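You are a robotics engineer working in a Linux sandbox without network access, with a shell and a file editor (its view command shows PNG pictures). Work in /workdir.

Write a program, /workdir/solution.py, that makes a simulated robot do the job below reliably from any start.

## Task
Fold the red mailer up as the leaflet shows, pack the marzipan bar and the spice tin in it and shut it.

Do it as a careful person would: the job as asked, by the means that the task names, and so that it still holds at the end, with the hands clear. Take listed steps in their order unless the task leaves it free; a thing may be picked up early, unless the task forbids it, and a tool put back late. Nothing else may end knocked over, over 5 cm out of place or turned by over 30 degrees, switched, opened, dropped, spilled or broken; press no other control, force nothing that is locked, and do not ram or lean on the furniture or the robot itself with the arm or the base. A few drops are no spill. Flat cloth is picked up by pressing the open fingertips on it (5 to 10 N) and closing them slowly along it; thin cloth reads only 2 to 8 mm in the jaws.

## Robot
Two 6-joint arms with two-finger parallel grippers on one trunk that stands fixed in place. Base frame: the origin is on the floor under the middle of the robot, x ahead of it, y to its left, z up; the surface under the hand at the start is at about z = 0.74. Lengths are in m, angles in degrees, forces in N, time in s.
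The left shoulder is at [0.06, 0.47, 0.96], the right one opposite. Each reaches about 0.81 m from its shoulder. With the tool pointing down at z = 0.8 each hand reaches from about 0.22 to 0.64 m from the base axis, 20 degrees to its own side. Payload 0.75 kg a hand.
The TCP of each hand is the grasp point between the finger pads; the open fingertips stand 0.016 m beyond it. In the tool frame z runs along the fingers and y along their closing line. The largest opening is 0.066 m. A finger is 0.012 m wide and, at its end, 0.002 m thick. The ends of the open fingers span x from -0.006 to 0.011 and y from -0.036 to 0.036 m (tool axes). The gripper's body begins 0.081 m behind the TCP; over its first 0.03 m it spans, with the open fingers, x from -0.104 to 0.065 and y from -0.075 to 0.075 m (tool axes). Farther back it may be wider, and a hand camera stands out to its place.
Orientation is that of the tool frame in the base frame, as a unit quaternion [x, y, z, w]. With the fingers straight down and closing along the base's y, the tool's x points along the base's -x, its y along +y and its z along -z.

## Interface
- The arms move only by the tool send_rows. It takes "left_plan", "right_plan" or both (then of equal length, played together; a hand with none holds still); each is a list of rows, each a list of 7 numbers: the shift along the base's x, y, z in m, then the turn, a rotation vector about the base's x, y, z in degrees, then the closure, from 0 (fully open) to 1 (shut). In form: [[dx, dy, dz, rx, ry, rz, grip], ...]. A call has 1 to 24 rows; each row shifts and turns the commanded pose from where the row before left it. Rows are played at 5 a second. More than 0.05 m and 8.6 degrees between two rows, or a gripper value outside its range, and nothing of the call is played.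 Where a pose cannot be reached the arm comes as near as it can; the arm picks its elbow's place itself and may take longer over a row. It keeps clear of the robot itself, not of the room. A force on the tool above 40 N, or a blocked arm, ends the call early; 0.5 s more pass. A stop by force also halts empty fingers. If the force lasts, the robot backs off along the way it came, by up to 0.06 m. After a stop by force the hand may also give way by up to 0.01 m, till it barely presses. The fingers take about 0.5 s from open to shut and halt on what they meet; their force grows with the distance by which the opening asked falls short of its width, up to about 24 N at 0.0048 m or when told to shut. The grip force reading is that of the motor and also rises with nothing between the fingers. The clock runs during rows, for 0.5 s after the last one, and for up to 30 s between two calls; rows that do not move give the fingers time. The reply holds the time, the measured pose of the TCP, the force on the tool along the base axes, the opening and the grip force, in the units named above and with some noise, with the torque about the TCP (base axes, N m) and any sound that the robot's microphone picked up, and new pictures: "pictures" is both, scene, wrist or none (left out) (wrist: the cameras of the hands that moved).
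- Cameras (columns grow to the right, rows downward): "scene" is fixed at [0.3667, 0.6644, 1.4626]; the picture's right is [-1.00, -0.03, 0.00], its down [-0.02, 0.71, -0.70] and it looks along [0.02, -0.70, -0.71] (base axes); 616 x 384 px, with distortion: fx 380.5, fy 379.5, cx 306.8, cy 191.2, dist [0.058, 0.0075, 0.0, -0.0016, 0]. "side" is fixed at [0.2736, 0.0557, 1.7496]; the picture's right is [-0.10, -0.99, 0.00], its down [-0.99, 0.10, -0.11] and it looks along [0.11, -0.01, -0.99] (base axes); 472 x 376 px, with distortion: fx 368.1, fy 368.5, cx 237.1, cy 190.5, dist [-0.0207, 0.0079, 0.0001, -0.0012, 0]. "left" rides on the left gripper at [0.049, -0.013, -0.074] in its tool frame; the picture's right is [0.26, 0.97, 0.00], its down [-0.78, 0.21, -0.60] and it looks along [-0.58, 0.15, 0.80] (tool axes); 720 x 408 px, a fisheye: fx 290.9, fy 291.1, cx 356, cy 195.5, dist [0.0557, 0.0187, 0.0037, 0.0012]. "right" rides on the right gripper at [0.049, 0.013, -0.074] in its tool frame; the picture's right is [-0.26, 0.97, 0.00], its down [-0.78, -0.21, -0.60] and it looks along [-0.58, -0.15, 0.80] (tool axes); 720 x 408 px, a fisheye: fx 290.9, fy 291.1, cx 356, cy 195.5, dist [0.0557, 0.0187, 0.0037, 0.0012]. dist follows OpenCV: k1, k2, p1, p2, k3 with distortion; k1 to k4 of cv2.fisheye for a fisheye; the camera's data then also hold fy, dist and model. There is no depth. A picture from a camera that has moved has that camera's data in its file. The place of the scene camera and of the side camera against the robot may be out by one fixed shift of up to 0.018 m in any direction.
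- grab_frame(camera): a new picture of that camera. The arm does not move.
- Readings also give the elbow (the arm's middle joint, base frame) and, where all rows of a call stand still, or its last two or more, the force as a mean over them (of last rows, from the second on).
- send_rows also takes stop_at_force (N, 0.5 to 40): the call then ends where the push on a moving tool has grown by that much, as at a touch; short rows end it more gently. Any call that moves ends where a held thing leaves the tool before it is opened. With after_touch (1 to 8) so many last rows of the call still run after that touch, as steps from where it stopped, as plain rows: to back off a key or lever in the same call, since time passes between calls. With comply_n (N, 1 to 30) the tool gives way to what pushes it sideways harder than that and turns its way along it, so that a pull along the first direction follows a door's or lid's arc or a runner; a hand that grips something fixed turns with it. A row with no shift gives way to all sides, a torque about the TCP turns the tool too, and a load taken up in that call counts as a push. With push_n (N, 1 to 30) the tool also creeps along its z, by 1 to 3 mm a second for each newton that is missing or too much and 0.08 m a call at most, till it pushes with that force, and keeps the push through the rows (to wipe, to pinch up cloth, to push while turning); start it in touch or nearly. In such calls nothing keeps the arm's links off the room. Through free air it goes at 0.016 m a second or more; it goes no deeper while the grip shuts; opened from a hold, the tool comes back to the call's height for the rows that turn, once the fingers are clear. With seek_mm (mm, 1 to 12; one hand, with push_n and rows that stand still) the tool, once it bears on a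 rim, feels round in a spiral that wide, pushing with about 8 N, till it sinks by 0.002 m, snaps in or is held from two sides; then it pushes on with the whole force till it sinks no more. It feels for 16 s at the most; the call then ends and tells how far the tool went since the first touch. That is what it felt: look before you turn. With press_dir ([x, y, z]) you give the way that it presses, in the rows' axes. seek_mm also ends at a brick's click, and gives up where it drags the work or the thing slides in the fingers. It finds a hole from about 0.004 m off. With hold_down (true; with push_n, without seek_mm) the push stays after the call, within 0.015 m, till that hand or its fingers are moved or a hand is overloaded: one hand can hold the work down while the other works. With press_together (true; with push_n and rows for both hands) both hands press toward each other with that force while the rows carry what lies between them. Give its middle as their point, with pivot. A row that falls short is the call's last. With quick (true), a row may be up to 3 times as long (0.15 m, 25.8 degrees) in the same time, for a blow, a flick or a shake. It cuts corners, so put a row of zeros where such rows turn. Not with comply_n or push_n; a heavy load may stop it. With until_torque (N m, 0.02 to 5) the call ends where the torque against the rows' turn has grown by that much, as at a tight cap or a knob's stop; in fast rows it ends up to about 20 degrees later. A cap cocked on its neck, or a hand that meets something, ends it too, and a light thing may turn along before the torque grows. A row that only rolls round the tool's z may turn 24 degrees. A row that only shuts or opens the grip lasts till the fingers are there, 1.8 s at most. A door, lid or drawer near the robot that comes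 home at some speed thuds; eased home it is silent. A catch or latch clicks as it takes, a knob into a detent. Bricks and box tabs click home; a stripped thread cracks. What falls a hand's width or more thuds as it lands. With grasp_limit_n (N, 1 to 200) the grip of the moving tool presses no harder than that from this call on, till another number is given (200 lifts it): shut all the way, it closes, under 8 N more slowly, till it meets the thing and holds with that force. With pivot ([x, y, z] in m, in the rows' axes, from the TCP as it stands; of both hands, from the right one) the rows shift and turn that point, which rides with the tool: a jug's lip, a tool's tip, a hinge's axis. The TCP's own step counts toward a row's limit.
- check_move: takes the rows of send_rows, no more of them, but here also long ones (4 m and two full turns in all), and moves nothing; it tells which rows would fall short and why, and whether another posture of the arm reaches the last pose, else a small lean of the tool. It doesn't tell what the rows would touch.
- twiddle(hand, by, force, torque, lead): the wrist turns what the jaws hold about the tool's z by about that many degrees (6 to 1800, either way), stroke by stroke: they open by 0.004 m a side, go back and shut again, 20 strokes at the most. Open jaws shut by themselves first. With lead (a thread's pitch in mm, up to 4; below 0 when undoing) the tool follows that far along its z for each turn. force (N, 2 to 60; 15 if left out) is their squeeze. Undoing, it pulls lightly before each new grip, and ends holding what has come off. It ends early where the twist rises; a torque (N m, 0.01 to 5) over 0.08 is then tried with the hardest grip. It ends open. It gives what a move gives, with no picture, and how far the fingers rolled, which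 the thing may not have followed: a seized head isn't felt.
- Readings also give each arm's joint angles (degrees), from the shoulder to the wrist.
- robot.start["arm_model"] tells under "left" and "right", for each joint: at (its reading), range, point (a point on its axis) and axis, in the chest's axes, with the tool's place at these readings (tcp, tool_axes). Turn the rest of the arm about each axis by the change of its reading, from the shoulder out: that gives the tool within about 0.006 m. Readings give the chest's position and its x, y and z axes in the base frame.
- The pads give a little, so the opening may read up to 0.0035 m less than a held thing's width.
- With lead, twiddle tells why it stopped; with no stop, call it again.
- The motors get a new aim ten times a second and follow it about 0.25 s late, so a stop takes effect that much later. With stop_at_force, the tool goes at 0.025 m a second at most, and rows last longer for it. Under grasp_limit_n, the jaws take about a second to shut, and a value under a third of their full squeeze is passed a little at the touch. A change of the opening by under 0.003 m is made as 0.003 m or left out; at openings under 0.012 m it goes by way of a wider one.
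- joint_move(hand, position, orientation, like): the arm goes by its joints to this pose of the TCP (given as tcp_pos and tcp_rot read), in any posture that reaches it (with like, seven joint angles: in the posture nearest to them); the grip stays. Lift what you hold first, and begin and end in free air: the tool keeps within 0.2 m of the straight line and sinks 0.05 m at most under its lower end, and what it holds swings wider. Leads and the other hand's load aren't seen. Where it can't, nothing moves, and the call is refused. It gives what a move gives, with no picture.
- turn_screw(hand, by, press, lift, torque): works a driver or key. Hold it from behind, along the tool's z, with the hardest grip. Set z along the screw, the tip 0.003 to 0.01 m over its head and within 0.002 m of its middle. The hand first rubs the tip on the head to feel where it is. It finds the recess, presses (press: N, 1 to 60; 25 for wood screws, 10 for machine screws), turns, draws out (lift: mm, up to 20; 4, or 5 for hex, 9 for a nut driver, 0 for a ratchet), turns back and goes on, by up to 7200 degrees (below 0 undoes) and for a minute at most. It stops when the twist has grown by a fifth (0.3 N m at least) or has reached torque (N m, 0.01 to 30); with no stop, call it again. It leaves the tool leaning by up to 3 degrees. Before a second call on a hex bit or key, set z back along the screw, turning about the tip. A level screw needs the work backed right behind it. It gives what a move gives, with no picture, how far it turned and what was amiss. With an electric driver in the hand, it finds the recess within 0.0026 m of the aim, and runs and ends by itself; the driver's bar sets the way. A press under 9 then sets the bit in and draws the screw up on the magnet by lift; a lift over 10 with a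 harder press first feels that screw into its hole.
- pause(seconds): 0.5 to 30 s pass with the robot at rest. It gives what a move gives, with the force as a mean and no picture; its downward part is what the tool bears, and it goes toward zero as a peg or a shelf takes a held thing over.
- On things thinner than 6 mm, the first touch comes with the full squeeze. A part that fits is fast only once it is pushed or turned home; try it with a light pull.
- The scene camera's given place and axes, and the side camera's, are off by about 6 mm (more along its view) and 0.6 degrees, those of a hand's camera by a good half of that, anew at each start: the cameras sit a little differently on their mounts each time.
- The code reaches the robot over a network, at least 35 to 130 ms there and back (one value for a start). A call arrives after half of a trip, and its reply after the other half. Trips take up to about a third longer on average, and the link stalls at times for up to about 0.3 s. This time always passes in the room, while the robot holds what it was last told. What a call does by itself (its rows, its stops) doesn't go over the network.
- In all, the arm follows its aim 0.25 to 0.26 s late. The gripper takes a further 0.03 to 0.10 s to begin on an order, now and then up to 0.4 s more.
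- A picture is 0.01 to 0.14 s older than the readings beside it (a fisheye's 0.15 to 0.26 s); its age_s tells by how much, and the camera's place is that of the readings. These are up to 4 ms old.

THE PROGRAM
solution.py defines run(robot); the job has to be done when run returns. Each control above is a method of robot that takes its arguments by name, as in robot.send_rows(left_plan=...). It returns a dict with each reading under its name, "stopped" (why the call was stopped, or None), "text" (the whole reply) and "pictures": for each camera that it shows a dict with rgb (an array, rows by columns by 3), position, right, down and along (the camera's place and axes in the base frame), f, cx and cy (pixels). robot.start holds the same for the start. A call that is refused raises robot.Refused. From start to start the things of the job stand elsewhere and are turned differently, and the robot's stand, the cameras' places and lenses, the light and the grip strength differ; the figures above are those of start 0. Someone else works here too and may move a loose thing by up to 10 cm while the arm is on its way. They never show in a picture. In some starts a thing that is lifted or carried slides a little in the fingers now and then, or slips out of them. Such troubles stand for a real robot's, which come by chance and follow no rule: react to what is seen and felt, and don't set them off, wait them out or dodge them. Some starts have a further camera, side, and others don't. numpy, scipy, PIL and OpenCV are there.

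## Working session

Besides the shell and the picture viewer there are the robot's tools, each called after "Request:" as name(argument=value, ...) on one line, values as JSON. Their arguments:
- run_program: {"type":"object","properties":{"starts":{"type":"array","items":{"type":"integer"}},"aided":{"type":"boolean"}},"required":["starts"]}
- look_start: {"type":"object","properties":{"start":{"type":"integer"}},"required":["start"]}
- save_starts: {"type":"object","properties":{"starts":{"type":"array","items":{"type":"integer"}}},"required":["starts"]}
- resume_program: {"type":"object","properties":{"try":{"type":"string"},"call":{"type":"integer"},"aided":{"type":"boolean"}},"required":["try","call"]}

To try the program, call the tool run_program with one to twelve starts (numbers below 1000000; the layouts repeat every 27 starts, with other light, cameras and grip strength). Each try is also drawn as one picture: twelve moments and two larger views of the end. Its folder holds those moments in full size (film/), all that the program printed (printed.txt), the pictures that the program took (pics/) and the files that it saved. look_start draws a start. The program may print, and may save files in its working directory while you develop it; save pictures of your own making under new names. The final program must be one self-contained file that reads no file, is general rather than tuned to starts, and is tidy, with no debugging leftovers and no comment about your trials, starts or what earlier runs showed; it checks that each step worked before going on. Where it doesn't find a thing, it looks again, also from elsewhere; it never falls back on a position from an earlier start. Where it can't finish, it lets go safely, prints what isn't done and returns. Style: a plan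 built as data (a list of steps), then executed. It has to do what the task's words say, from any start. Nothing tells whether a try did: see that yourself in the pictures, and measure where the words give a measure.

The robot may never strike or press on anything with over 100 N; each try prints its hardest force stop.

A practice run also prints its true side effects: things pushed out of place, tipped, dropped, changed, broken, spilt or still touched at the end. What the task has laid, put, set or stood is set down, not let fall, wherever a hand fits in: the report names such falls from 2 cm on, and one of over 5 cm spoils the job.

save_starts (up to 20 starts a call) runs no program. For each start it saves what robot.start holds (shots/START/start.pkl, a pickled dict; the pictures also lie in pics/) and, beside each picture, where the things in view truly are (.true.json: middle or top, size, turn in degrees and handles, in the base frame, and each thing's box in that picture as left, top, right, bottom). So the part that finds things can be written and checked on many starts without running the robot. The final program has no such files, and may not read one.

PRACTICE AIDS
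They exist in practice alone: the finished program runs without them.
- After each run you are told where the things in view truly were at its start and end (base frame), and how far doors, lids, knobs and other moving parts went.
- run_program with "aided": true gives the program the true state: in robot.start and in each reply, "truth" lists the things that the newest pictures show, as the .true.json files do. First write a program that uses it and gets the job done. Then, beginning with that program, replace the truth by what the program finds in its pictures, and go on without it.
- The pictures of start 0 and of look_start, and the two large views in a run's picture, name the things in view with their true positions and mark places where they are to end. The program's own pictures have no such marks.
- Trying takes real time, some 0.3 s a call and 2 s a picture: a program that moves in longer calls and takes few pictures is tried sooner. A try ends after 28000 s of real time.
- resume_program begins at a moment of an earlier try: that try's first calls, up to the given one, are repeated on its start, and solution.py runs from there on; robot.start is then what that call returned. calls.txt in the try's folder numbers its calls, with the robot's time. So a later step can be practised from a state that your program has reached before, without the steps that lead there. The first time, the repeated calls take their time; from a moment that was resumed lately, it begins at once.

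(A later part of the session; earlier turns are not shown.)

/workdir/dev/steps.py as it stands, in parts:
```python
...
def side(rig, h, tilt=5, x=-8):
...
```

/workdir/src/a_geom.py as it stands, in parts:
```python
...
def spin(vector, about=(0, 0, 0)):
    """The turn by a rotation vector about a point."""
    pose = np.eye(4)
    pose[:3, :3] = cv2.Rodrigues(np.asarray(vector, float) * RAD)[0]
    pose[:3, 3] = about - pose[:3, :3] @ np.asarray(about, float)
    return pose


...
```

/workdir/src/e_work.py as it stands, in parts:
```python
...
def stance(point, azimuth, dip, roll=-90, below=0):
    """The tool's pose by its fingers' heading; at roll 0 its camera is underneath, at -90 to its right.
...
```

```bash
cd /workdir && cat dev/dbg.py dev/steps.py dev/x4.py; cat tools/mk.sh tools/st.py tools/lg.sh
```

```text
# ======================= development only
import pickle, builtins, base64, zlib, time
np.set_printoptions(precision=1, suppress=True, linewidth=200, formatter={'float': lambda v: '%.1f' % v, 'int': str})
_log = open('log.txt','w')
def log(*a): builtins.print(*a, file=_log, flush=True)
SHORT = {'front wall':'F','back wall':'B','lid':'lid','tuck flap':'tuck'}
for _a in ('left','right'):
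    for _b,_c in (('front ear','fe'),('back ear','be'),('outer wall','o'),('wall top','t'),('inner wall','i'),('lid wing','w')): SHORT[_a+' '+_b]=_a[0].upper()+_c
LONG = {v: k.replace('front wall','front').replace('back wall','back').replace(' flap','').replace('outer wall','outer').replace('inner wall','inner').replace('wall top','top').replace('lid wing','wing') for k, v in SHORT.items()}
def things(r):
    T = r.get('truth') or []
    return T['things'] if isinstance(T, dict) else T
def ang(r): return {SHORT[t['name'][11:]]:t['now'] for t in things(r) if 'now' in t}
def tr(r, keys=None):
    m = [t for t in things(r) if t['name']=='red mailer']; a = ang(r)
    m = '(%.0f,%.0f,%.0f y%.0f t%s)' % (*np.array(m[0]['centre'])*1000, m[0]['yaw']+90, m[0]['tilt']) if m else ''
    return m+' '+' '.join('%s=%.1f' % (k, a[k]) for k in (keys or sorted(a)) if k in a and (keys or abs(a[k])>0.5))
class Spy:
    def __init__(s, robot): s.r = robot; s.start = robot.start; s.Refused = robot.Refused; s.n = 0; s.rig = None; s.hist = []
    def __getattr__(s, k):
        def f(**a):
            s.n += 1; r = getattr(s.r, k)(**a)
            for l in r.get('text','').split('\n'):
                if not l.startswith(('left_','right_','time_s','chest','left joints','right joints')) and k != 'grab_frame' and l: log('   TEXT', l[:200])
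            if s.rig and 'left_tcp_pos' in r:
                s.hist.append((s.n, {h: (s.rig.sent[h], s.rig.goal[h], s.rig.force[h], s.rig.trend[h].copy(), s.rig.bias[h]) for h in HANDS}, {k: v for k, v in r.items() if k not in ('pictures','text')})); pickle.dump(s.hist, open('hist.pkl','wb'))
            return r
        return f
def keep(rig, name):
    d = {k: v for k, v in vars(rig).items() if k not in ('robot','reply','estimate')}
    pickle.dump((d, vars(rig.estimate), rig.robot.n), open('state_%s.pkl' % name,'wb')); log('KEPT', name, 'call', rig.robot.n, 't', rig.reply['time_s'])
def restore(rig, blob):
    d, e, n = pickle.loads(zlib.decompress(base64.b64decode(blob)))
    vars(rig).update(d); rig.take(rig.robot.start); rig.estimate = Estimate(e['mounts']); vars(rig.estimate).update(e); rig.robot.n = n; rig.robot.rig = rig
def save_view(rig, v, tag):
    pickle.dump((v.hand, v.picture, v.q, v.opening, vars(rig.estimate), rig.reply.get('truth'), dict(rig.q), dict(rig.width)), open('view_%03d_%s.pkl' % (rig.robot.n, tag),'wb'))
def rep(rig, h, tag='', keys=None, part=TIP):
    B = inverse(rig.estimate.box)
    log(tag, h[0], 'tip', apply(B@rig.tool(h), part), 'miss', B[:3,:3]@rig.miss(h), 'F', np.round(rig.reply[h+'_ft_force']).astype(int), 'L', np.round(B[:3,:3]@rig.load[h]).astype(int), tr(rig.reply, keys))
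def sided(h, pose): return pose if h == 'left' else MIRROR@pose@MIRROR
def calibrate(rig):
    rig.robot.rig = rig
    s = rig.robot.start
    mounts = {h: inverse(read_pose(s,h))@camera_pose(s['pictures'][h]) for h in HANDS}
    E = rig.estimate = Estimate(mounts); V = []
    m = [t for t in things(s) if t['name']=='red mailer'][0]
    E.mean[E.BOX:E.BOX+2] = np.array(m['centre'][:2])*1000; E.mean[E.BOX+5] = m['yaw']+90
    for p, d, c in (((270,130,900),(-60,80),(-1,0,0)), ((300,170,830),(-90,35),(-1,0,0)), ((350,150,830),(-150,70),(-0.3,1,0)), ((350,130,830),(-10,70),(-1,-0.5,0))):
        rig.swing({h: Aim(sided(h, tool_at(p, heading(*d), c)), 66) for h in HANDS})
        log('miss', *[rig.miss(h) for h in HANDS])
        V += [rig.look(h) for h in HANDS]
    for h in HANDS:
        f = [find_mount(v, mounts[h]) for v in V if v.hand == h]; mounts[h] = shift(np.median([x[0] for x in f], 0))@mounts[h]
    res = E.update(V, reaches=(40,30,20,12,8,5,4,3,3))
    log([len(r[2]) for r in res], [round(float(np.median(abs(r[2]))),2) for r in res], E.mean[E.BOX:E.FOLD], tr(s))
    for v in V: save_view(rig, v, 'cal%d' % V.index(v))
    keep(rig, 'cal')
def folded(aim, **folds): aim.folds = {k.replace('_',' '): v for k, v in folds.items()}; return aim
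def watch(rig, tag, hands=HANDS):
    E = rig.estimate; V = [rig.look(h) for h in hands]
    for v in V: save_view(rig, v, tag+v.hand[0])
    for k, v in ang(rig.reply).items(): E.expect(LONG[k], v, 1.5)
    res = E.update(V); log('WATCH', tag, [len(r[2]) for r in res], E.mean[E.BOX:E.FOLD], {k: round(float(v)) for k, v in E.angles.items() if abs(v) > 2}, tr(rig.reply))
def shot(rig, *cams):
    for c in cams or ('scene',): rig.robot.grab_frame(camera=c)
def resumed(robot):
    rig = Rig(Spy(robot)); t = robot.start['time_s']; p = robot.start['left_tcp_pos']
    restore(rig, STATES[min(STATES, key=lambda k: abs(k[0]-t)+abs(k[1]-p[0])*100)]); return rig
def need(rig, key, lo, hi=999):
    a = ang(rig.reply).get(key)
    if a is not None and not lo <= a <= hi: raise SystemExit('ABORT %s=%s' % (key, a))
HOLD = 17
KEYS = ['B','lid','Lw','Lbe','F']
def lower(opening): return np.array([4, opening/2, 16.])
def upper(opening): return np.array([4, -opening/2, 16.])
def on(panel, x, y, z=0, **angles): return apply(fold_up({k.replace('_',' '): v for k, v in angles.items()})[panel], [x,y,z])
def press_down(rig, holds, force):
    rig.follow({h: [moved(a, 10*Z), moved(a, 4*Z), a]+[moved(a, 0*Z, -force*s*Z) for s in (0.3,0.55,0.8,1)] for h, a in holds.items()}, pace=8)
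def above(aim, by=70): return moved(aim, 12*Z-by*aim.pose[:3,2])
def hold(rig, hand, aim, force=HOLD):
    press_down(rig, {hand: aim}, force); rig.holder = hand
def let_go(rig, hands, rise=40):
    rig.holder = None
    rig.follow({h: [moved(rig.aimed(h), 0*Z), moved(rig.aimed(h), rise*Z)] for h in hands}, pace=10)
def watch_pose(rig):
    rig.swing({h: aim_in(rig.estimate.box, h, stance([-25,190,125], -90, 68, 180), 66) for h in HANDS})
def drag(rig, goal, frame, spot):
    E = rig.estimate; B = E.box
    down = {h: aim_in(frame, h, spot) for h in HANDS}
    rig.swing({h: moved(a, 40*Z) for h, a in down.items()})
    press_down(rig, down, 8)
    tips = {h: apply(inverse(B)@down[h].pose, TIP) for h in HANDS}
    rig.drive({h: [moved(down[h], apply(blend(B, goal, s), tips[h])-apply(B, tips[h]), -8*Z) for s in (0.25,0.5,0.75,1,1,1,1)] for h in HANDS}, 7, pace=7, rows=4)
    for h in HANDS: rep(rig, h, 'drag', ['B'])
    E.mean[E.BOX:E.BOX+2] = goal[:2,3]; E.mean[E.BOX+5] = rotation_vector(goal)[2]; E.loosen(5, 2)
    let_go(rig, HANDS)
def lift_edge(rig, hand, hinge, width, keys, under, opening, dip=76, push=6.5, most=48, roll=-90):
    """hinge: frame whose y points from the crease to the edge; under: azimuth, dip and roll of the finger that goes under"""
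    frame = rig.estimate.box@(hinge if hand == 'left' else MIRROR@hinge@MIRROR)
    at = lambda y, z, f=(0,0,0): aim_in(frame, hand, stance([0,y,z], -90, dip, roll, 33), 66, f)
    low = lambda y, z, f=(0,0,0): aim_in(frame, hand, stance([0,y,z], *under, opening/2), opening, f)
    def tip(roll=roll, below=33):
        pose = inverse(frame)@rig.tool(hand)
        return apply(pose if hand == 'left' else MIRROR@pose@MIRROR, TIP-Y*below*np.sign(roll))
    for attempt in range(4):
        rig.swing({hand: at(width+8, 45)})
        rig.follow({hand: [at(width+4, 6)]}, pace=10); rig.settle([hand])
        rig.follow({hand: [at(width+3.5, 0.5), at(width+3.5, 0.5, (0,0,-2))]}, pace=3)
        z0 = tip()[2]; log('down', tip())
        rig.follow({hand: [at(width-1.5, z0, (0,-10,-1))]*3}, pace=1.5)
        x, r = tip()[:2]; log('seat', tip(), tr(rig.reply, keys))
        arc = lambda a, r, f: aim_in(frame, hand, stance([x,r*cos(a),z0+r*sin(a)], -90, dip, roll, 33), 66, (0,-f*cos(a),-f*sin(a)))
        rig.follow({hand: [arc(0, r, push)]+[arc(a, r, push) for a in np.linspace(0,most,8)]}, pace=6)
        t = tip()-z0*Z; a = np.arctan2(t[2],t[1])/RAD; log('arc', tip(), 'r %.1f a %.1f' % (np.hypot(t[1],t[2])-r, a), tr(rig.reply, keys))
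        rig.follow({hand: [arc(a*.7,r,3), arc(a*.6,r+10,0), at(r+18, z0+40)]}, pace=6)
        rig.swing({hand: low(r+18, z0+35)})
        rig.follow({hand: [low(r+10, z0+10), low(r+5, z0+4)]}, pace=8); rig.settle([hand])
        log('off', tip(under[2], opening/2), tr(rig.reply, keys))
        rig.drive({hand: [low(r-6, z0+3.5)]}, 4, pace=3)
        rig.follow({hand: [low(r-6, z0, (0,0,-2))]}, pace=2)
        t = tip(under[2], opening/2); log('under', t, tr(rig.reply, keys))
        if t[1] < r-3 and t[2] < z0+1.6 or rig.reply is None: return z0
        rig.follow({hand: [low(r+5, z0+6), low(r+18, z0+35)]}, pace=6)
    raise Trouble('edge')
def behind(b, r, y, phi, gam):
    u=np.array([cos(b),0,sin(b)]); n=np.array([sin(b),0,-cos(b)]); s=cos(gam)*(cos(phi)*Y+sin(phi)*n)+sin(gam)*u
    return tool_at(np.array([56.5,y,1.4])+r*u+1.4*n,-s,-u,LOWER)
def back1(rig):
    E = rig.estimate; B = E.box; L = lambda *a: aim_in(B, 'left', *a); R = lambda *a: aim_in(B, 'right', *a)
    spot = R(resting(175,45, -60, 55, -65))
    rig.swing({'right': above(spot)}); hold(rig, 'right', spot, 14)
    z0 = 1+lift_edge(rig, 'left', shift([186,87,0]), 52.2, ['Lw'], (-90,35,-90), 66)
    spot = R(resting(-32,44, -71, 46, -105))
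    let_go(rig, ['right'], 25); rig.follow({'right': [moved(spot, 25*Z)]}, pace=15); hold(rig, 'right', spot)
    K = [(3,125,112,-35,0),(8,110,84,-32,0),(20,88,80,-25,5),(45,80,80,-10,12),(70,78,80,3,18),(90,72,80,14,20),(107,68,80,30,22)]
    P = [folded(L(behind(*k), 66), back=k[0], left_wing=max(12,-k[3])) for k in K]
    rig.drive({'left': [folded(L(stance([186,128,z0+2.5], -90, 35, below=33), 66), left_wing=15)]}, 4, pace=3); rep(rig,'left','under',KEYS,LOWER)
    rig.drive({'left': P}, 10, pace=7); rep(rig,'left','top',KEYS,LOWER)
    rig.drive({'left': [P[-2], P[-3]]}, 10, pace=10)
    rig.follow({'left': [folded(L(behind(44,80,80,-8,12), 66), back=52), L(behind(44,80,160,-8,12), 66), L(behind(60,120,200,-10,30), 66)]}, pace=10); rep(rig,'left','rest',KEYS,LOWER)
    let_go(rig, ['right'])
    E.expect('back', 50, 6); E.expect('lid', 1, 3); E.expect('left wing', 12, 5); E.expect('left back ear', 0, 3); E.loosen(2,1)
def back2(rig, top=151):
    E = rig.estimate; B = E.box; L = lambda *a: aim_in(B, 'left', *a); R = lambda *a: aim_in(B, 'right', *a)
    spot = R(resting(-38,-10, -5, 43, 75))
    rig.swing({'right': moved(spot, 40*Z), 'left': L(behind(50,100,200,-5,20), 66)})
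    hold(rig, 'right', spot)
    rig.follow({'left': [L(behind(44,74,160,-6,14), 66), L(behind(44,70,80,-6,14), 66)]}, pace=10)
    K = [(54,68,80,-6,14),(70,64,80,3,18),(90,62,80,18,22),(105,61,80,32,22),(124,60,80,46,22),(136,60,80,56,20),(top,60,80,65,15)]
    P = [folded(L(behind(*k), 66), back=k[0]) for k in K]
    rig.drive({'left': P[:5]}, 16, pace=7); rep(rig,'left','124',KEYS,LOWER)
    rig.drive({'left': P[3::-1]}, 16, pace=12); rep(rig,'left','off',KEYS,LOWER)
    spot = R(resting(-106,-20, -20, 43, 75))
    let_go(rig, ['right'], 12); rig.follow({'right': [moved(spot, 12*Z)]}, pace=15); hold(rig, 'right', spot, 14)
    for k, a in zip(K[1:], P[1:]):
        rig.drive({'left': [a]}, 16, pace=7); rep(rig,'left',str(k[0]),KEYS,LOWER)
    rig.drive({'left': P[-1:]}, 16); rep(rig,'left','top',KEYS,LOWER)
    rig.drive({'left': P[5:1:-1]}, 16, pace=12)
    rig.follow({'left': [folded(L(behind(64,64,80,0,18), 66), back=78), L(behind(64,90,170,0,18), 66)]}, pace=10); rep(rig,'left','rest',KEYS,LOWER)
    let_go(rig, ['right']); E.expect('back', 78, 6); E.expect('lid', 0, 3); E.loosen(2,1)
def front(rig, h='right', y=-18, top=147, az=-5, roll=90, SP=(28,80,-85,42.5,120)):
    E = rig.estimate; B = E.box; L = lambda *a: aim_in(B, h, *a); R = lambda *a: aim_in(B, other(h), *a)
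    keys = ['F','B','Lfe','Rfe']; part = lower(44) if (h == 'left') == (roll < 0) else upper(44)
    spot = R(resting(*SP))
    rig.swing({other(h): above(spot), h: L(stance([-130,y,60], 0, 76, roll, 33), 66)}); hold(rig, other(h), spot, 15)
    z0 = lift_edge(rig, h, shift([-56.5,y,0])@spin(Z*90), 62.6, keys, (az-90,54,roll), 44, roll=roll)
    at = lambda p, dip, w=44: L(stance(p, az, dip, roll, below=w/2), w)
    K = [(20,54,52),(45,52,52),(70,52,52),(95,52,52),(120,52,54),(140,52,56),(top,52,58)]
    P = [folded(at(on('front', -56.5-r, y, front=b), dip), front=b) for b, r, dip in K]
    for k, a in zip(K, P):
        rig.drive({h: [a]}, 16, pace=6); rep(rig,h,str(k[0]),keys,part)
    rig.drive({h: P[-1:]}, 16); rep(rig,h,'top',keys,part); shot(rig)
    rig.drive({h: P[5:2:-1]}, 16, pace=12)
    rig.follow({h: [folded(at(on('front', -108.5, y, front=64), 52), front=78), moved(at(on('front', -108.5, y, front=64), 52), [-20,0,50])]}, pace=10); rep(rig,h,'rest',keys,part)
    let_go(rig, [other(h)], 10); rig.follow({other(h): [above(spot)]}, pace=15); need(rig,'F',70); E.expect('front', 78, 6); E.loosen(2,1)
def square(rig):
    E = rig.estimate
    drag(rig, shift([335,0,TABLE]), shift(E.box[:3,3]), resting(40,85, -70, 55, -65)); watch_pose(rig); watch(rig, 'A'); keep(rig, 'A')
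def first(rig):
    E = rig.estimate
    back1(rig); watch_pose(rig); watch(rig, 'half'); keep(rig, 'half')
    drag(rig, shift([472,0,TABLE])@spin(Z*15), E.box, resting(-28,130, -90, 55, -110)); watch_pose(rig); watch(rig, 'B'); keep(rig, 'B')
def walls(rig):
    back2(rig); watch_pose(rig); watch(rig, 'back'); keep(rig, 'back')
    front(rig); watch_pose(rig); watch(rig, 'walls'); keep(rig, 'walls')

CENTRE = (14,30,-48,71,-143)
def ear(rig, h, which, top=165):
    E = rig.estimate; B = E.box; L = lambda *a: aim_in(B, h, *a); name = 'left %s ear' % which; own = '%s %s ear' % (h, which)
    keys = ['F','B',h[0].upper()+'fe',h[0].upper()+'be']; s = 1 if which == 'back' else -1; wall = E.angles[which]
    def at(psi, turn, dip, lean=0, d=38, r=22, off=1.5):
        p = on(name, s*(56.5+r), 95+d, -off, **{which: wall+lean, name: psi})
        return folded(L(stance(p, -90+s*turn, dip, 90)), **{own: psi, which: wall+lean})
    start = at(0,-6 if s > 0 else 0,42,0,36,22,18)
    rig.swing({h: above(start, 60)}); rig.follow({h: [start]}, pace=12)
    K = [(25,-4 if s > 0 else 0,42,4),(55,0,42,4),(90,4,42,0),(120,8,42,-3),(145,12,42,-6),(top,17,42,-9)]
    for k in K:
        rig.drive({h: [at(*k)]}, 8, pace=6); rep(rig,h,own+str(k[0]),keys)
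    rig.drive({h: [at(*K[-1])]}, 8); rep(rig,h,'top',keys)
    out = at(76,0,44,0,38,24); out.folds[own] = 92
    rig.follow({h: [at(*K[3]), out, moved(out, B[:3,:3]@[0,(30 if h == 'left' else -30),40])]}, pace=10); rep(rig,h,'rest',keys)
    need(rig, keys[2+(s>0)], 65); E.expect(own, 92, 8)
def ears(rig, order=('back','front')):
    E = rig.estimate
    for h in HANDS[::-1]:
        spot = aim_in(E.box, other(h), resting(*CENTRE))
        rig.swing({other(h): above(spot, 90), h: aim_in(E.box, h, stance([0,190,90], -90, 45, 90))}); hold(rig, other(h), spot, 13)
        for which in order: ear(rig, h, which)
        shot(rig)
        let_go(rig, [other(h)], 10); rig.follow({other(h): [above(spot, 90)]}, pace=15); E.loosen(2,1)
        watch_pose(rig); watch(rig, 'ears'+h); keep(rig, 'ears'+h)
def to_c(rig):
    drag(rig, shift([412,0,TABLE]), rig.estimate.box, resting(0,132, -90, 55, 120)); watch_pose(rig); watch(rig, 'C'); keep(rig, 'C')

def chain(phi, theta): return {'left outer': phi, 'left top': theta/2, 'left inner': theta/2}
def side(rig, h, tilt=5, x=-8):
    E = rig.estimate; B = E.box; L = lambda *a: aim_in(B, h, *a); H = h[0].upper()
    keys = ['F','B',H+'o',H+'t',H+'i',H+'fe',H+'be']
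    fold = lambda a, phi, theta: folded(a, **{k.replace('left', h): v for k, v in chain(phi, theta).items()})
    spot = aim_in(B, other(h), resting(*CENTRE))
    rig.swing({other(h): above(spot, 90), h: L(stance([x,240,70], -90, 76, -90, 33), 66)}); hold(rig, other(h), spot, 14)
    z0 = lift_edge(rig, h, shift([x,165,0]), 63.1, keys, (-90,43,90), 0, most=56)
    shut = lambda p, dip=43: L(stance(p, -90, dip, 90), 0)
    rig.drive({h: [fold(shut([x,215,z0+8]), 4, 18)]}, 4, pace=4); rep(rig,h,'under',keys)
    for phi, theta, s, dip in ((12,28,46,43),(28,40,42,40),(44,52,40,37),(52,62,40,35)):
        rig.drive({h: [fold(shut(on('left inner', x, 168+s, -1.5, **chain(phi, theta)), dip), phi, theta)]}, 8, pace=7); rep(rig,h,'%d %d' % (phi, theta),keys)
    def straddle(phi, theta, r, s, off=0, squeeze=0):
        a, b = on('left outer', x, 98.3+r, -off, **chain(phi, theta)), on('left inner', x, 168+s, -0.5, **chain(phi, theta))
        across = unit(a-b); mid = (a+b)/2
        pose = stance(mid, -90, np.degrees(np.arctan2(across[1], -across[2])), 90)
        return fold(L(spin(-across*tilt, mid)@pose, np.linalg.norm(a-b)-squeeze), phi, theta)
    for k in ((52,62,56,40,22),(62,80,50,43,3),(76,88,50,45),(88,96,48,45),(90,120,35,45),(90,145,24,45),(90,165,19,45)):
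        rig.drive({h: [straddle(*k)]}, 8, pace=6); rep(rig,h,str(k[:2]),keys)
    shot(rig); keep(rig, 'roll'+h)
    last = straddle(90,180,18,45); last.opening = 0
    rig.follow({h: [last]*4}, pace=2); rep(rig,h,'pinch w%.1f' % rig.width[h],keys); keep(rig, 'pinch'+h)
    last = moved(last, 0*Z); last.opening = 30
    rig.follow({h: [last]*3}); rep(rig,h,'open',keys)
    rig.follow({h: [above(last, 50)]}, pace=10); rep(rig,h,'away',keys)
    let_go(rig, [other(h)], 10); rig.follow({other(h): [above(spot, 90)]}, pace=15); E.loosen(2,1)
    for k in chain(0,0): E.expect(k.replace('left', h), 90, 3)
def run(robot):
    rig = resumed(robot); front(rig); watch_pose(rig); watch(rig, 'walls'); keep(rig, 'walls'); to_c(rig); ears(rig); side(rig, 'right'); watch_pose(rig); watch(rig, 'right'); keep(rig, 'right')
cd /workdir; cat src/[a-y]_*.py dev/dbg.py "$@" > solution.py; python3 -m py_compile solution.py
# usage: st.py RUN:name ... -> dev/st.py with STATES
import sys,pickle,zlib,base64,glob
out={}
for a in sys.argv[1:]:
    r,n=a.split(':')
    for d in glob.glob('/workdir/runs/'+r+'*'):
        try: raw=open(f'{d}/state_{n}.pkl','rb').read()
        except OSError: continue
        c=pickle.loads(raw)[2]; H=[h for h in pickle.load(open(d+'/hist.pkl','rb')) if h[0]<=c][-1][2]
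        out[(H['time_s'],H['left_tcp_pos'][0])]=base64.b64encode(zlib.compress(raw)).decode(); print(d.split('/')[-1],'call',c,'t',H['time_s'])
open('/workdir/dev/st.py','w').write('STATES = %r\n'%out)
cd /workdir; date; n=$(ls runs | tail -1 | cut -c1-3); for d in runs/${n}_*; do echo == $d; grep -v '^miss' $d/log.txt | tail -${1:-200} | cut -c1-200; tail -5 $d/printed.txt | cut -c1-200; done
```

```bash
cd /workdir && cat tools/s.py tools/dry.py tools/env.py tools/h.py tools/v.sh; ls runs | tail -8; ls start0/pics
```

```text
exec(open('/workdir/tools/dry.py').read()); exec(open('/workdir/dev/steps.py').read()); tr=lambda *a:''; Dry.reply=None
W=dict(front=77,back=77); W['left wing']=12
EARS=dict(W,**{f'{s} {e} ear':92 for s in HANDS for e in ('front','back')})
RIGHT=dict(EARS,**{f'right {e}':90 for e in ('outer','top','inner','front ear','back ear')}); BOTH=dict(RIGHT,front=90,back=88,**{f'left {e}':90 for e in ('outer','top','inner','front ear','back ear')})
exec(sys.argv[1])
# dry run: dry(func, box, angles, start aims) checks every aim that func(rig) passes through
exec(open('/workdir/tools/check.py').read())
def log(*a): pass
need=rep=shot=keep=watch=lambda *a,**k: None
def folded(aim, **folds): aim.folds = {k.replace('_',' '): v for k, v in folds.items()}; return aim
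class Dry(Rig):
    def __init__(s, box, angles, quiet):
        s.estimate=E=Estimate({}); E.mean[E.BOX:E.BOX+2]=box[:2]; E.mean[E.BOX+5]=box[2]; s.ang=dict(angles); s.at={}; s.ims=[]; s.n=0; s.quiet=quiet; s.load={h:np.zeros(3) for h in HANDS}; s.force=dict(s.load)
        for k,v in angles.items(): E.expect(k,v,1)
        s.width={h:0 for h in HANDS}; s.moments=[]; s.bad={}; s.tags={}
    def aimed(s,h): return s.at[h]
    def tool(s,h): return s.at[h].pose
    def miss(s,h): return np.zeros(3)
    def settle(s,*a,**k): pass
    def learn(s,*a,**k): pass
    def swing(s,aims): s.follow({h:[a] for h,a in aims.items()},swing=True)
    def drive(s,paths,*a,**k): s.follow(paths)
    def follow(s,paths,*a,**kw):
        for i in range(max(map(len,paths.values()))):
            old={} if kw.get('swing') else dict(s.at)
            for h,p in paths.items(): s.at[h]=p[min(i,len(p)-1)]; s.ang.update(getattr(s.at[h],'folds',{})); s.width[h]=s.at[h].opening
            s.n+=1; s.moments.append((s.estimate.box,dict(s.ang),dict(s.at)))
            f={short(k):round(v) for h in paths for k,v in getattr(s.at[h],'folds',{}).items()}
            tag='%d%s'%(s.n,''.join('/%d'%v for v in f.values()))
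            if not s.quiet: report(tag,*s.moments[-1])
            for k,v in gaps(*s.moments[-1]).items():
                if v<(-1 if k[1][:3]=='tip' and k[2]=='table' else -9 if k[1][:3]=='tip' else 0.3 if k[1][:3]=='fin' else 10 if k[2] in('platform','leaflet') else 5): s.bad.setdefault('%s:%s/%s'%(k[0],k[1][:4],short(k[2])),[]).append((s.n,v))
            for h,pose in [(h,blend(old.get(h,a).pose@shift(TIP),a.pose@shift(TIP),t)@shift(-TIP)) for h,a in s.at.items() for t in (.2,.4,.6,.8,1)]:
                q=backward(h,pose); d=np.linalg.norm(pose[:3,3]-WRIST*pose[:3,2]-SHOULDER[h])
                for k,v,bad in (('reach',d,d>588),('bend',q[4],q[4]<15 or q[4]>118),('roll4',q[3],abs(q[3])>165),('roll6',q[5],abs(q[5])>165),('shoulder',q[1],q[1]>78)):
                    if bad: s.bad.setdefault(h[0]+':'+k,[]).append((s.n,v))
            s.tags[s.n]=tag
def dry(func,box=(335,0,0),angles={},quiet=True,show=(),az=150,el=30,cols=4,**kw):
    r=Dry(box,angles,quiet); func(r,**kw)
    for k,v in r.bad.items():
        rows=sorted({n for n,_ in v}); runs=[[rows[0]]]
        for n in rows[1:]:
            if n==runs[-1][-1]+1: runs[-1].append(n)
            else: runs.append([n])
        print(k,'%.0f..%.0f'%(min(x for _,x in v),max(x for _,x in v)),' '.join(r.tags[u[0]]+('-'+r.tags[u[-1]] if len(u)>1 else '') for u in runs))
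    if show: sheet([render(*r.moments[i-1],az=az,el=el,tag=str(i)) for i in show],cols)
    return r
import sys, glob, pickle, time, json
sys.path.insert(0,'/workdir/tools')
for _f in sorted(glob.glob('/workdir/src/[a-y]_*.py')): exec(compile(open(_f).read(),_f,'exec'))
from load import load
np.set_printoptions(precision=2, suppress=True, linewidth=200)
def draw(E, view, eye=None, res=None, all_edges=False):
    im=view.picture['rgb'][...,::-1].copy(); eye=E.camera(view) if eye is None else eye
    if all_edges:
        for n,p in fold_up(E.angles).items():
            for u in E.pixels(view,eye,apply(E.box@p,PANELS[n].rim+Z*1.4)): cv2.circle(im,(int(round(u[0])),int(round(u[1]))),0,(255,255,255),-1)
    for u in E.outline(view,eye)[1]: cv2.circle(im,(int(round(u[0])),int(round(u[1]))),1,(0,255,255),-1)
    if res:
        for u,n,g in zip(*res[:3]): cv2.line(im,tuple(np.round(u).astype(int).tolist()),tuple(np.round(u+n*g*10).astype(int).tolist()),(0,255,0),1)
    return im[::-1,::-1].copy()
def sheet(ims,cols=2,name='out/a.png',width=1600):
    ims=list(ims)
    while len(ims)%cols: ims.append(np.zeros_like(ims[0]))
    g=np.vstack([np.hstack(ims[i:i+cols]) for i in range(0,len(ims),cols)])
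    if g.shape[1]>width: g=cv2.resize(g,None,fx=width/g.shape[1],fy=width/g.shape[1],interpolation=cv2.INTER_AREA)
    cv2.imwrite('/workdir/'+name,g)
import pickle,sys,glob
exec(open('/workdir/tools/env.py').read())
d=sorted(glob.glob('/workdir/runs/'+sys.argv[1]+'*'))[-1]; a,b=int(sys.argv[2]),int(sys.argv[3]); keys=sys.argv[4].split(',') if len(sys.argv)>4 else None
import os; os.chdir('/tmp'); exec(open('/workdir/dev/dbg.py').read())
for n,c,r in pickle.load(open(d+'/hist.pkl','rb')):
    if a<=n<=b: print(n,r['time_s'],*['%s %s F%s w%.0f/%.0f'%(h[0],np.round(np.array(r[h+'_tcp_pos'])*1000-[0,0,740]).astype(int),np.round(r[h+'_ft_force']).astype(int),r[h+'_gripper_width']*1000,r[h+'_gripper_force']) for h in HANDS],tr(r,keys))
# usage: v.sh cam skip cols  -> out/a.png of last run
cd /workdir; d=$(ls -d runs/* | tail -1)
python3 - "$d" "$@" <<'P'
import cv2,numpy as np,glob,sys
d,cam,skip,cols=sys.argv[1],sys.argv[2],int(sys.argv[3]),int(sys.argv[4])
f=sorted(x for x in glob.glob(d+'/pics/*.png') if any(x.endswith(c+'.png') for c in cam.split(',')))[skip:]
ims=[]
for x in f:
    im=cv2.imread(x)
    if im.shape[1]==720: im=im[::-1,::-1]
    o=np.zeros((408,720,3),np.uint8); o[:im.shape[0],:im.shape[1]]=im[:408,:720]
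    cv2.putText(o,x.split('/')[-1][:-4],(5,20),0,0.6,(0,255,255),2); ims.append(o)
while len(ims)%cols: ims.append(np.zeros_like(ims[0]))
g=np.vstack([np.hstack(ims[i:i+cols]) for i in range(0,len(ims),cols)])
if g.shape[1]>1600: g=cv2.resize(g,None,fx=1600/g.shape[1],fy=1600/g.shape[1],interpolation=cv2.INTER_AREA)
cv2.imwrite('out/a.png',g)
P
016_start20
016_start24
017_start5
018_start5
019_start5
020_start5
021_start5
022_start5
000_left.json
000_left.png
000_right.json
000_right.png
000_scene.json
000_scene.png
000_side.json
000_side.png
```

View /workdir/start0/pics/000_scene.png

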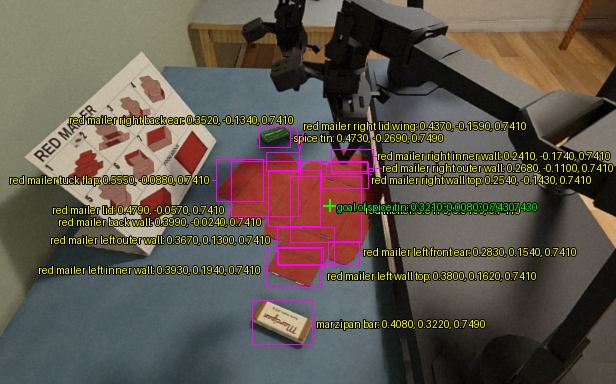

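```bash
cd /workdir && cat tools/check.py; for t in "5,-8" "0,-8" "-8,-8" "-15,-8" "15,-8"; do echo tilt,x $t; python3 tools/s.py "t,x=$t; dry(lambda r: side(r,'right',t,x),(412,0,0),EARS)"; done
```

```text
exec(open('/workdir/tools/env.py').read())
from scipy.spatial import cKDTree
def hull(lo, hi, step):
    """lo/hi: (z, x0, x1, y0, y1) -> surface points, faces"""
    P=[]; n=max(2,int(abs(hi[0]-lo[0])/step)+1)
    for i,t in enumerate(np.linspace(0,1,n)):
        z,x0,x1,y0,y1=np.array(lo)*(1-t)+np.array(hi)*t
        xs=np.linspace(x0,x1,max(2,int(abs(x1-x0)/step)+1)); ys=np.linspace(y0,y1,max(2,int(abs(y1-y0)/step)+1))
        P+=[(x,y,z) for a,x in enumerate(xs) for b,y in enumerate(ys) if i in (0,n-1) or a in (0,len(xs)-1) or b in (0,len(ys)-1)]
    c=lambda s:[(s[1],s[3],s[0]),(s[2],s[3],s[0]),(s[2],s[4],s[0]),(s[1],s[4],s[0])]
    A,B=c(lo),c(hi)
    return np.array(P), np.array([A,B]+[[A[i],A[(i+1)%4],B[(i+1)%4],B[i]] for i in range(4)],float)
_H={}
def hand_parts(hand,w):
    key=(hand,round(w))
    if key not in _H:
        cy=-13 if hand=='left' else 13; w=w/2; D={}
        for s,n in ((1,'+'),(-1,'-')):
            D['tip'+n]=hull((16,-1,9.3,s*w,s*(w+1.5)),(6,-5,11,s*(w+.5),s*(w+5.5)),2)
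            D['fing'+n]=hull((6,-5,11,s*(w+.5),s*(w+5.5)),(-55,-30,25,s*(w+4),s*(w+27)),3)
            D['base'+n]=hull((-55,-30,25,s*(w+4),s*(w+27)),(-81,-25,25,s*(w+4),s*(w+30)),4)
        D['rail']=hull((-81,-30,30,-75,75),(-120,-30,30,-75,75),4); D['eye']=hull((-70,30,65,cy-16,cy+16),(-105,30,65,cy-16,cy+16),4)
        D['d405']=hull((-85,-104,-55,-21,21),(-140,-104,-30,-21,21),4); D['wrist']=hull((-120,-35,35,-35,35),(-225,-35,35,-35,35),6)
        _H[key]=D
    return _H[key]
def gaps(box,angles,aims,extra={}):
    poses={n:inverse(box@p) for n,p in fold_up(angles).items()}; out={}; W={}
    for h,a in aims.items():
        W[h]={k:apply(a.pose,v[0]) for k,v in hand_parts(h,a.opening).items()}
        q=backward(h,a.pose); pts=forward(h,q)[2]; d=unit(pts[3]-pts[2]); e1=unit(np.cross(d,Z)); e2=np.cross(d,e1)
        W[h]['arm']=np.array([pts[3]-d*t+28*(e1*cos(b)+e2*sin(b)) for t in range(0,300,15) for b in range(0,360,45)])
        for k,P in W[h].items():
            out[h[0],k,'table']=P[:,2].min()-TABLE; out[h[0],k,'platform']=np.maximum(P[:,0]-203,P[:,2]-832).min()
            L=apply(inverse(extra.get('leaflet',shift([645,0,740]))),P); out[h[0],k,'leaflet']=np.max([-(L[:,0]*cos(20)-L[:,2]*sin(20)),abs(L[:,1])-170,L[:,2]-240],0).min()
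            for n,p in PANELS.items(): out[h[0],k,n]=(apply(poses[n],P)@p.normals.T-p.limits).max(1).min()
    if len(W)==2: out['hands','','']=cKDTree(np.vstack(list(W['left'].values()))).query(np.vstack(list(W['right'].values()))[::3])[0].min()-15
    return out
def short(n): return ''.join(w[0].upper() if w in HANDS else w[:2] for w in n.split()) if ' ' in n else n
def report(tag,box,angles,aims,limit=5,extra={},quiet=False):
    g=gaps(box,angles,aims,extra); s=tag
    for h,a in aims.items():
        d=np.linalg.norm(a.pose[:3,3]-WRIST*a.pose[:3,2]-SHOULDER[h]); q=backward(h,a.pose)
        s+=' | %s %d%s %s'%(h[0],d,'!!' if d>590 or q[4]<12 or q[4]>120 or abs(q[5])>168 or abs(q[3])>168 or q[1]>79 else '',' '.join('%d'%x for x in q[[1,3,4,5]]))
    t=' '.join('%s:%s/%s=%d'%(k[0],k[1],short(k[2]),round(v+15*(k[0]=='hands'))) for k,v in g.items() if v<(limit if not k[1].startswith('fing') else 0.5) and (not k[1].startswith('tip') or v<-1 and k[2]!='table' and 0))
    if t or '!!' in s or not quiet: print(s,'|',t)
def render(box,angles,aims,az=-140,el=30,scale=1.15,size=(400,330),tag=''):
    F=[]
    for n,p in fold_up(angles).items(): F.append((apply(box@p,np.c_[PANELS[n].corners,np.full(len(PANELS[n].corners),1.4)]),(70,70,220)))
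    for h,a in aims.items():
        for k,v in hand_parts(h,a.opening).items(): F+=[(apply(a.pose,f),(90,200,90) if k=='eye' else (200,160,100) if h=='left' else (150,150,150)) for f in v[1]]
    look=-heading(az,-el); r=unit(np.cross(look,Z)); d=np.cross(look,r); c=apply(box,[0,0,70]); im=np.full((size[1],size[0],3),255,np.uint8); zb=np.full(im.shape[:2],1e9)
    yy,xx=np.mgrid[:size[1],:size[0]]; scale*=0.7
    for P,col in F:
        U=np.c_[(P-c)@r*scale+size[0]/2,(P-c)@d*scale+size[1]/2]; m=np.zeros(zb.shape,np.uint8); I=np.round(U).astype(np.int32); cv2.fillPoly(m,[I],1); cv2.polylines(m,[I],True,2)
        k=np.linalg.lstsq(np.c_[U,np.ones(len(U))],(P-c)@look,rcond=None)[0]; z=np.clip(k[0]*xx+k[1]*yy+k[2],((P-c)@look).min(),((P-c)@look).max()); v=(m>0)&(z<zb+0.3)
        n=unit(np.cross(P[1]-P[0],P[2]-P[1])); im[v]=np.array(col)*(0.6+0.4*abs(n@unit([.3,.5,.8]))); im[v&(m==2)]=0; zb[v]=z[v]
    cv2.putText(im,tag,(4,16),0,0.5,(0,0,0),1); return im
def sided(h,pose): return pose if h=='left' else MIRROR@pose@MIRROR
def posed(point,az,dip,roll,part=TIP): return tool_at(point,heading(az,dip),spin(heading(az,dip)*roll)[:3,:3]@heading(az,dip+90),part)
def margin(box,angles,aims,ignore=(),who=None):
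    g=gaps(box,angles,aims); m={}
    for k,v in g.items():
        if who and k[0] not in (who[0],'hands'): continue
        if k[1][:3] in ('tip','fin') and (k[2] in ('table','floor') or k[2] in ignore or (k[1][:3],k[2]) in ignore): continue
        m[k]=v-(6 if k[2] in ('platform','leaflet') else 0)
    for h,a in aims.items():
        if who and h!=who: continue
        q=backward(h,a.pose); m[h,'joints','']=min((592-np.linalg.norm(a.pose[:3,3]-WRIST*a.pose[:3,2]-SHOULDER[h]))/2,q[4]-8,125-q[4],172-abs(q[3]),172-abs(q[5]),(81-q[1])*2)
    return m
def best(f,bounds,who=None,ignore=(),n=250,seed=0,cap=14,start=None,extra=lambda p:0):
    """f(p) -> list of (box, angles, aims)"""
    rng=np.random.default_rng(seed); lo,hi=np.array(bounds,float).T
    def score(p):
        ms=[margin(*s[:3],ignore,s[3] if len(s)>3 else who) for s in f(p)]; v=np.array([x for m in ms for x in m.values()]); k=min(((x,i,k) for i,m in enumerate(ms) for k,x in m.items()))
        return -3*np.log(np.exp(-np.minimum(v,99)/3).sum()+np.exp(-cap/3))+extra(p),k
    P=[np.array(start,float)] if start is not None else [lo+(hi-lo)*rng.random(len(lo)) for _ in range(n//4)]
    b=max(((score(p),tuple(p)) for p in P),key=lambda t:t[0][0])
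    for i in range(n*3//4):
        p=np.clip(np.array(b[1])+(hi-lo)*rng.normal(size=len(lo))*0.15*(1-i/n)*(rng.random(len(lo))<0.6),lo,hi); s=score(p)
        if s[0]>b[0][0]: b=(s,tuple(p))
    print(np.round(b[1]).astype(int).tolist(),'%.1f'%b[0][0],'%.1f'%b[0][1][0],b[0][1][1:]); return b[1]
def worst(scenes,ignore=(),n=7):
    m={}
    for i,s in enumerate(scenes):
        for k,v in margin(*s[:3],ignore,s[3]).items(): m[k]=min(m.get(k,(99,0)),(v,i))
    print('; '.join('%s/%s %.0f@%d'%(k[1],short(k[2]),*v) for k,v in sorted(m.items(),key=lambda t:t[1])[:n]))
tilt,x 5,-8
r:fing/Rin -1..0 33/4/9/9-34/12/14/14 45/90/90/90-48/90/90/90
r:roll6 -180..170 40/76/44/44-41/88/48/48
r:fing/Rou -1..-1 45/90/90/90-48/90/90/90
r:fing/Rto -1..-1 45/90/90/90-48/90/90/90
r:fing/Rfrea -1..-1 45/90/90/90-48/90/90/90
hands:/ 0..0 45/90/90/90-51
tilt,x 0,-8
r:fing/Rin -1..0 33/4/9/9-34/12/14/14 45/90/90/90-48/90/90/90
r:roll6 -178..173 40/76/44/44-41/88/48/48
r:fing/Rou -1..-1 45/90/90/90-48/90/90/90
r:fing/Rto 0..0 45/90/90/90-48/90/90/90
r:fing/Rfrea -1..-1 45/90/90/90-48/90/90/90
hands:/ 0..0 45/90/90/90-51
tilt,x -8,-8
r:fing/Rin -1..0 33/4/9/9-34/12/14/14 45/90/90/90-48/90/90/90
r:roll6 -177..177 40/76/44/44-41/88/48/48
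r:fing/Rou -1..-1 45/90/90/90-48/90/90/90
r:fing/Rto -1..-1 45/90/90/90-48/90/90/90
r:fing/Rfrea -1..-1 45/90/90/90-48/90/90/90
hands:/ 0..0 45/90/90/90-51
tilt,x -15,-8
r:fing/Rin -1..0 33/4/9/9-34/12/14/14 45/90/90/90-48/90/90/90
r:roll6 -176..179 40/76/44/44-41/88/48/48
r:eye/Rwi 0..3 42/90/60/60-55
r:eye/lid 3..4 43/90/72/72-55
r:fing/Rou -1..-1 45/90/90/90-48/90/90/90
r:fing/Rto -1..-1 45/90/90/90-48/90/90/90
r:fing/Rfrea -1..-1 45/90/90/90-48/90/90/90
r:fing/Rbaea 0..0 45/90/90/90-48/90/90/90
hands:/ 0..0 45/90/90/90-51
tilt,x 15,-8
r:fing/Rin -1..0 33/4/9/9-34/12/14/14 45/90/90/90-48/90/90/90
r:bend 14..14 41/88/48/48
r:roll6 -166..175 41/88/48/48
r:fing/Rfrea -1..0 45/90/90/90-48/90/90/90
r:fing/Rou -1..-1 45/90/90/90-48/90/90/90
r:fing/Rto -1..-1 45/90/90/90-48/90/90/90
hands:/ 2..2 45/90/90/90-51
```

```bash
cd /workdir && python3 tools/s.py "dry(lambda r: side(r,'right',5,-8),(412,0,0),EARS,quiet=False)" | sed -n '32,48p' | cut -c1-150; python3 tools/s.py "dry(lambda r: side(r,'right',5,-8),(412,0,0),EARS,show=(34,37,38,39,40,41,42,44),az=175,el=12)" >/dev/null
```

```text
32 | l 499 57 1 34 -146 | r 359 48 81 45 123 | 
33/4/9/9 | l 499 57 1 34 -146 | r 359 47 81 45 125 | r:fing-/Rin=0
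34/12/14/14 | l 499 57 1 34 -146 | r 358 41 77 45 133 | r:fing-/Rin=0
35/28/20/20 | l 499 57 1 34 -146 | r 363 38 78 47 137 | 
36/44/26/26 | l 499 57 1 34 -146 | r 372 38 81 47 138 | 
37/52/31/31 | l 499 57 1 34 -146 | r 379 39 84 47 138 | 
38/52/31/31 | l 499 57 1 34 -146 | r 356 48 106 57 112 | 
39/62/40/40 | l 499 57 1 34 -146 | r 370 43 100 43 125 | 
40/76/44/44 | l 499 57 1 34 -146 | r 408!! 40 59 28 170 | 
41/88/48/48 | l 499 57 1 34 -146 | r 455 44 17 36 -146 | 
42/90/60/60 | l 499 57 1 34 -146 | r 474 48 7 42 -136 | 
43/90/72/72 | l 499 57 1 34 -146 | r 480 50 2 44 -133 | 
44/90/82/82 | l 499 57 1 34 -146 | r 484 51 0 47 -130 | 
45/90/90/90 | l 499 57 1 34 -146 | r 494 53 -4 52 -127 | r:fing+/Rfrea=0 r:fing+/Rou=-1 r:fing+/Rto=-1 r:fing-/Rfrea=-1 r:fing-/Rto=-1 r:fing-/Rin=-1 
46/90/90/90 | l 499 57 1 34 -146 | r 494 53 -4 52 -127 | r:fing+/Rfrea=0 r:fing+/Rou=-1 r:fing+/Rto=-1 r:fing-/Rfrea=-1 r:fing-/Rto=-1 r:fing-/Rin=-1 
47/90/90/90 | l 499 57 1 34 -146 | r 494 53 -4 52 -127 | r:fing+/Rfrea=0 r:fing+/Rou=-1 r:fing+/Rto=-1 r:fing-/Rfrea=-1 r:fing-/Rto=-1 r:fing-/Rin=-1 
48/90/90/90 | l 499 57 1 34 -146 | r 494 53 -4 52 -127 | r:fing+/Rfrea=0 r:fing+/Rou=-1 r:fing+/Rto=-1 r:fing-/Rfrea=-1 r:fing-/Rto=-1 r:fing-/Rin=-1 
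```

View /workdir/out/a.png

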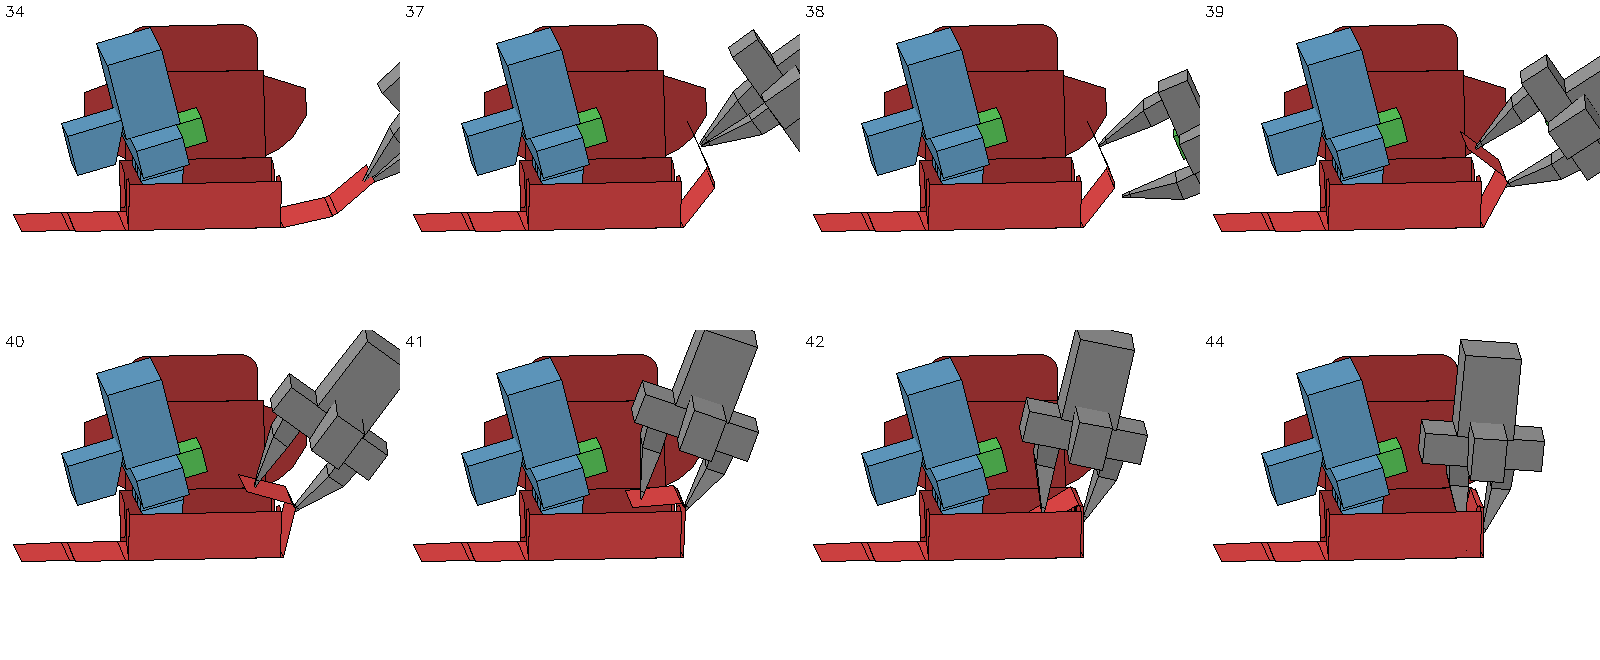

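```bash
cd /workdir && python3 - <<'E'
import re
s=open('dev/steps.py').read()
s=s.replace("def side(rig, h, tilt=5, x=-8):","def side(rig, h, tilt=(8,20), x=-8, roll=-90, az=-90):")
s=s.replace("keys, (-90,43,90), 0, most=56)","keys, (az,43,roll), 0, most=56)")
s=s.replace("shut = lambda p, dip=43: L(stance(p, -90, dip, 90), 0)","shut = lambda p, dip=43: L(stance(p, az, dip, roll), 0)")
s=s.replace("pose = stance(mid, -90, np.degrees(np.arctan2(across[1], -across[2])), 90)\n        return fold(L(spin(-across*tilt, mid)@pose","dip = np.degrees(np.arctan2(across[1], -across[2])); pose = stance(mid, -90, dip, roll)\n        return fold(L(spin(-across*np.interp(dip, (30,80), tilt), mid)@pose")
open('dev/steps.py','w').write(s)
E
for t in "(8,20),-8" "(0,15),-8" "(0,12),-15" "(5,15),-15"; do echo tilt,x $t; python3 tools/s.py "t,x=$t; dry(lambda r: side(r,'right',t,x),(412,0,0),EARS)"; done
```

```text
tilt,x (8,20),-8
r:fing/Rin -1..0 33/4/9/9-34/12/14/14 45/90/90/90-48/90/90/90
r:fing/Rfrea -1..-1 45/90/90/90-48/90/90/90
r:fing/Rto -1..-1 45/90/90/90-48/90/90/90
r:fing/Rou -1..-1 45/90/90/90-48/90/90/90
hands:/ 3..3 45/90/90/90-51
tilt,x (0,15),-8
r:fing/Rin -1..0 33/4/9/9-34/12/14/14 45/90/90/90-48/90/90/90
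r:fing/Rfrea -1..-1 45/90/90/90-48/90/90/90
r:fing/Rto -1..-1 45/90/90/90-48/90/90/90
r:fing/Rou -1..-1 45/90/90/90-48/90/90/90
hands:/ 1..1 45/90/90/90-51
tilt,x (0,12),-15
r:fing/Rin -1..0 33/4/9/9-34/12/14/14 45/90/90/90-48/90/90/90
r:fing/Rfrea -1..0 45/90/90/90-48/90/90/90
r:fing/Rto -1..-1 45/90/90/90-48/90/90/90
r:fing/Rou -1..-1 45/90/90/90-48/90/90/90
hands:/ 1..1 45/90/90/90-51
tilt,x (5,15),-15
r:fing/Rin -1..0 33/4/9/9-34/12/14/14 45/90/90/90-48/90/90/90
r:fing/Rfrea -1..0 45/90/90/90-48/90/90/90
r:fing/Rto -1..-1 45/90/90/90-48/90/90/90
r:fing/Rou -1..-1 45/90/90/90-48/90/90/90
hands:/ 2..2 45/90/90/90-51
```

```bash
cd /workdir && sed -i 's/tilt=(8,20), x=-8/tilt=(0,10), x=-8/' dev/steps.py && python3 tools/s.py "dry(lambda r: side(r,'right'),(412,0,0),EARS)"; python3 tools/st.py 021:back; bash tools/mk.sh dev/st.py dev/steps.py dev/x4.py
```

```text
r:fing/Rin -1..0 33/4/9/9-34/12/14/14 45/90/90/90-48/90/90/90
r:fing/Rfrea -1..-1 45/90/90/90-48/90/90/90
r:fing/Rto -1..-1 45/90/90/90-48/90/90/90
r:fing/Rou -1..-1 45/90/90/90-48/90/90/90
hands:/ 1..1 45/90/90/90-51
021_start5 call 114 t 186.2
```

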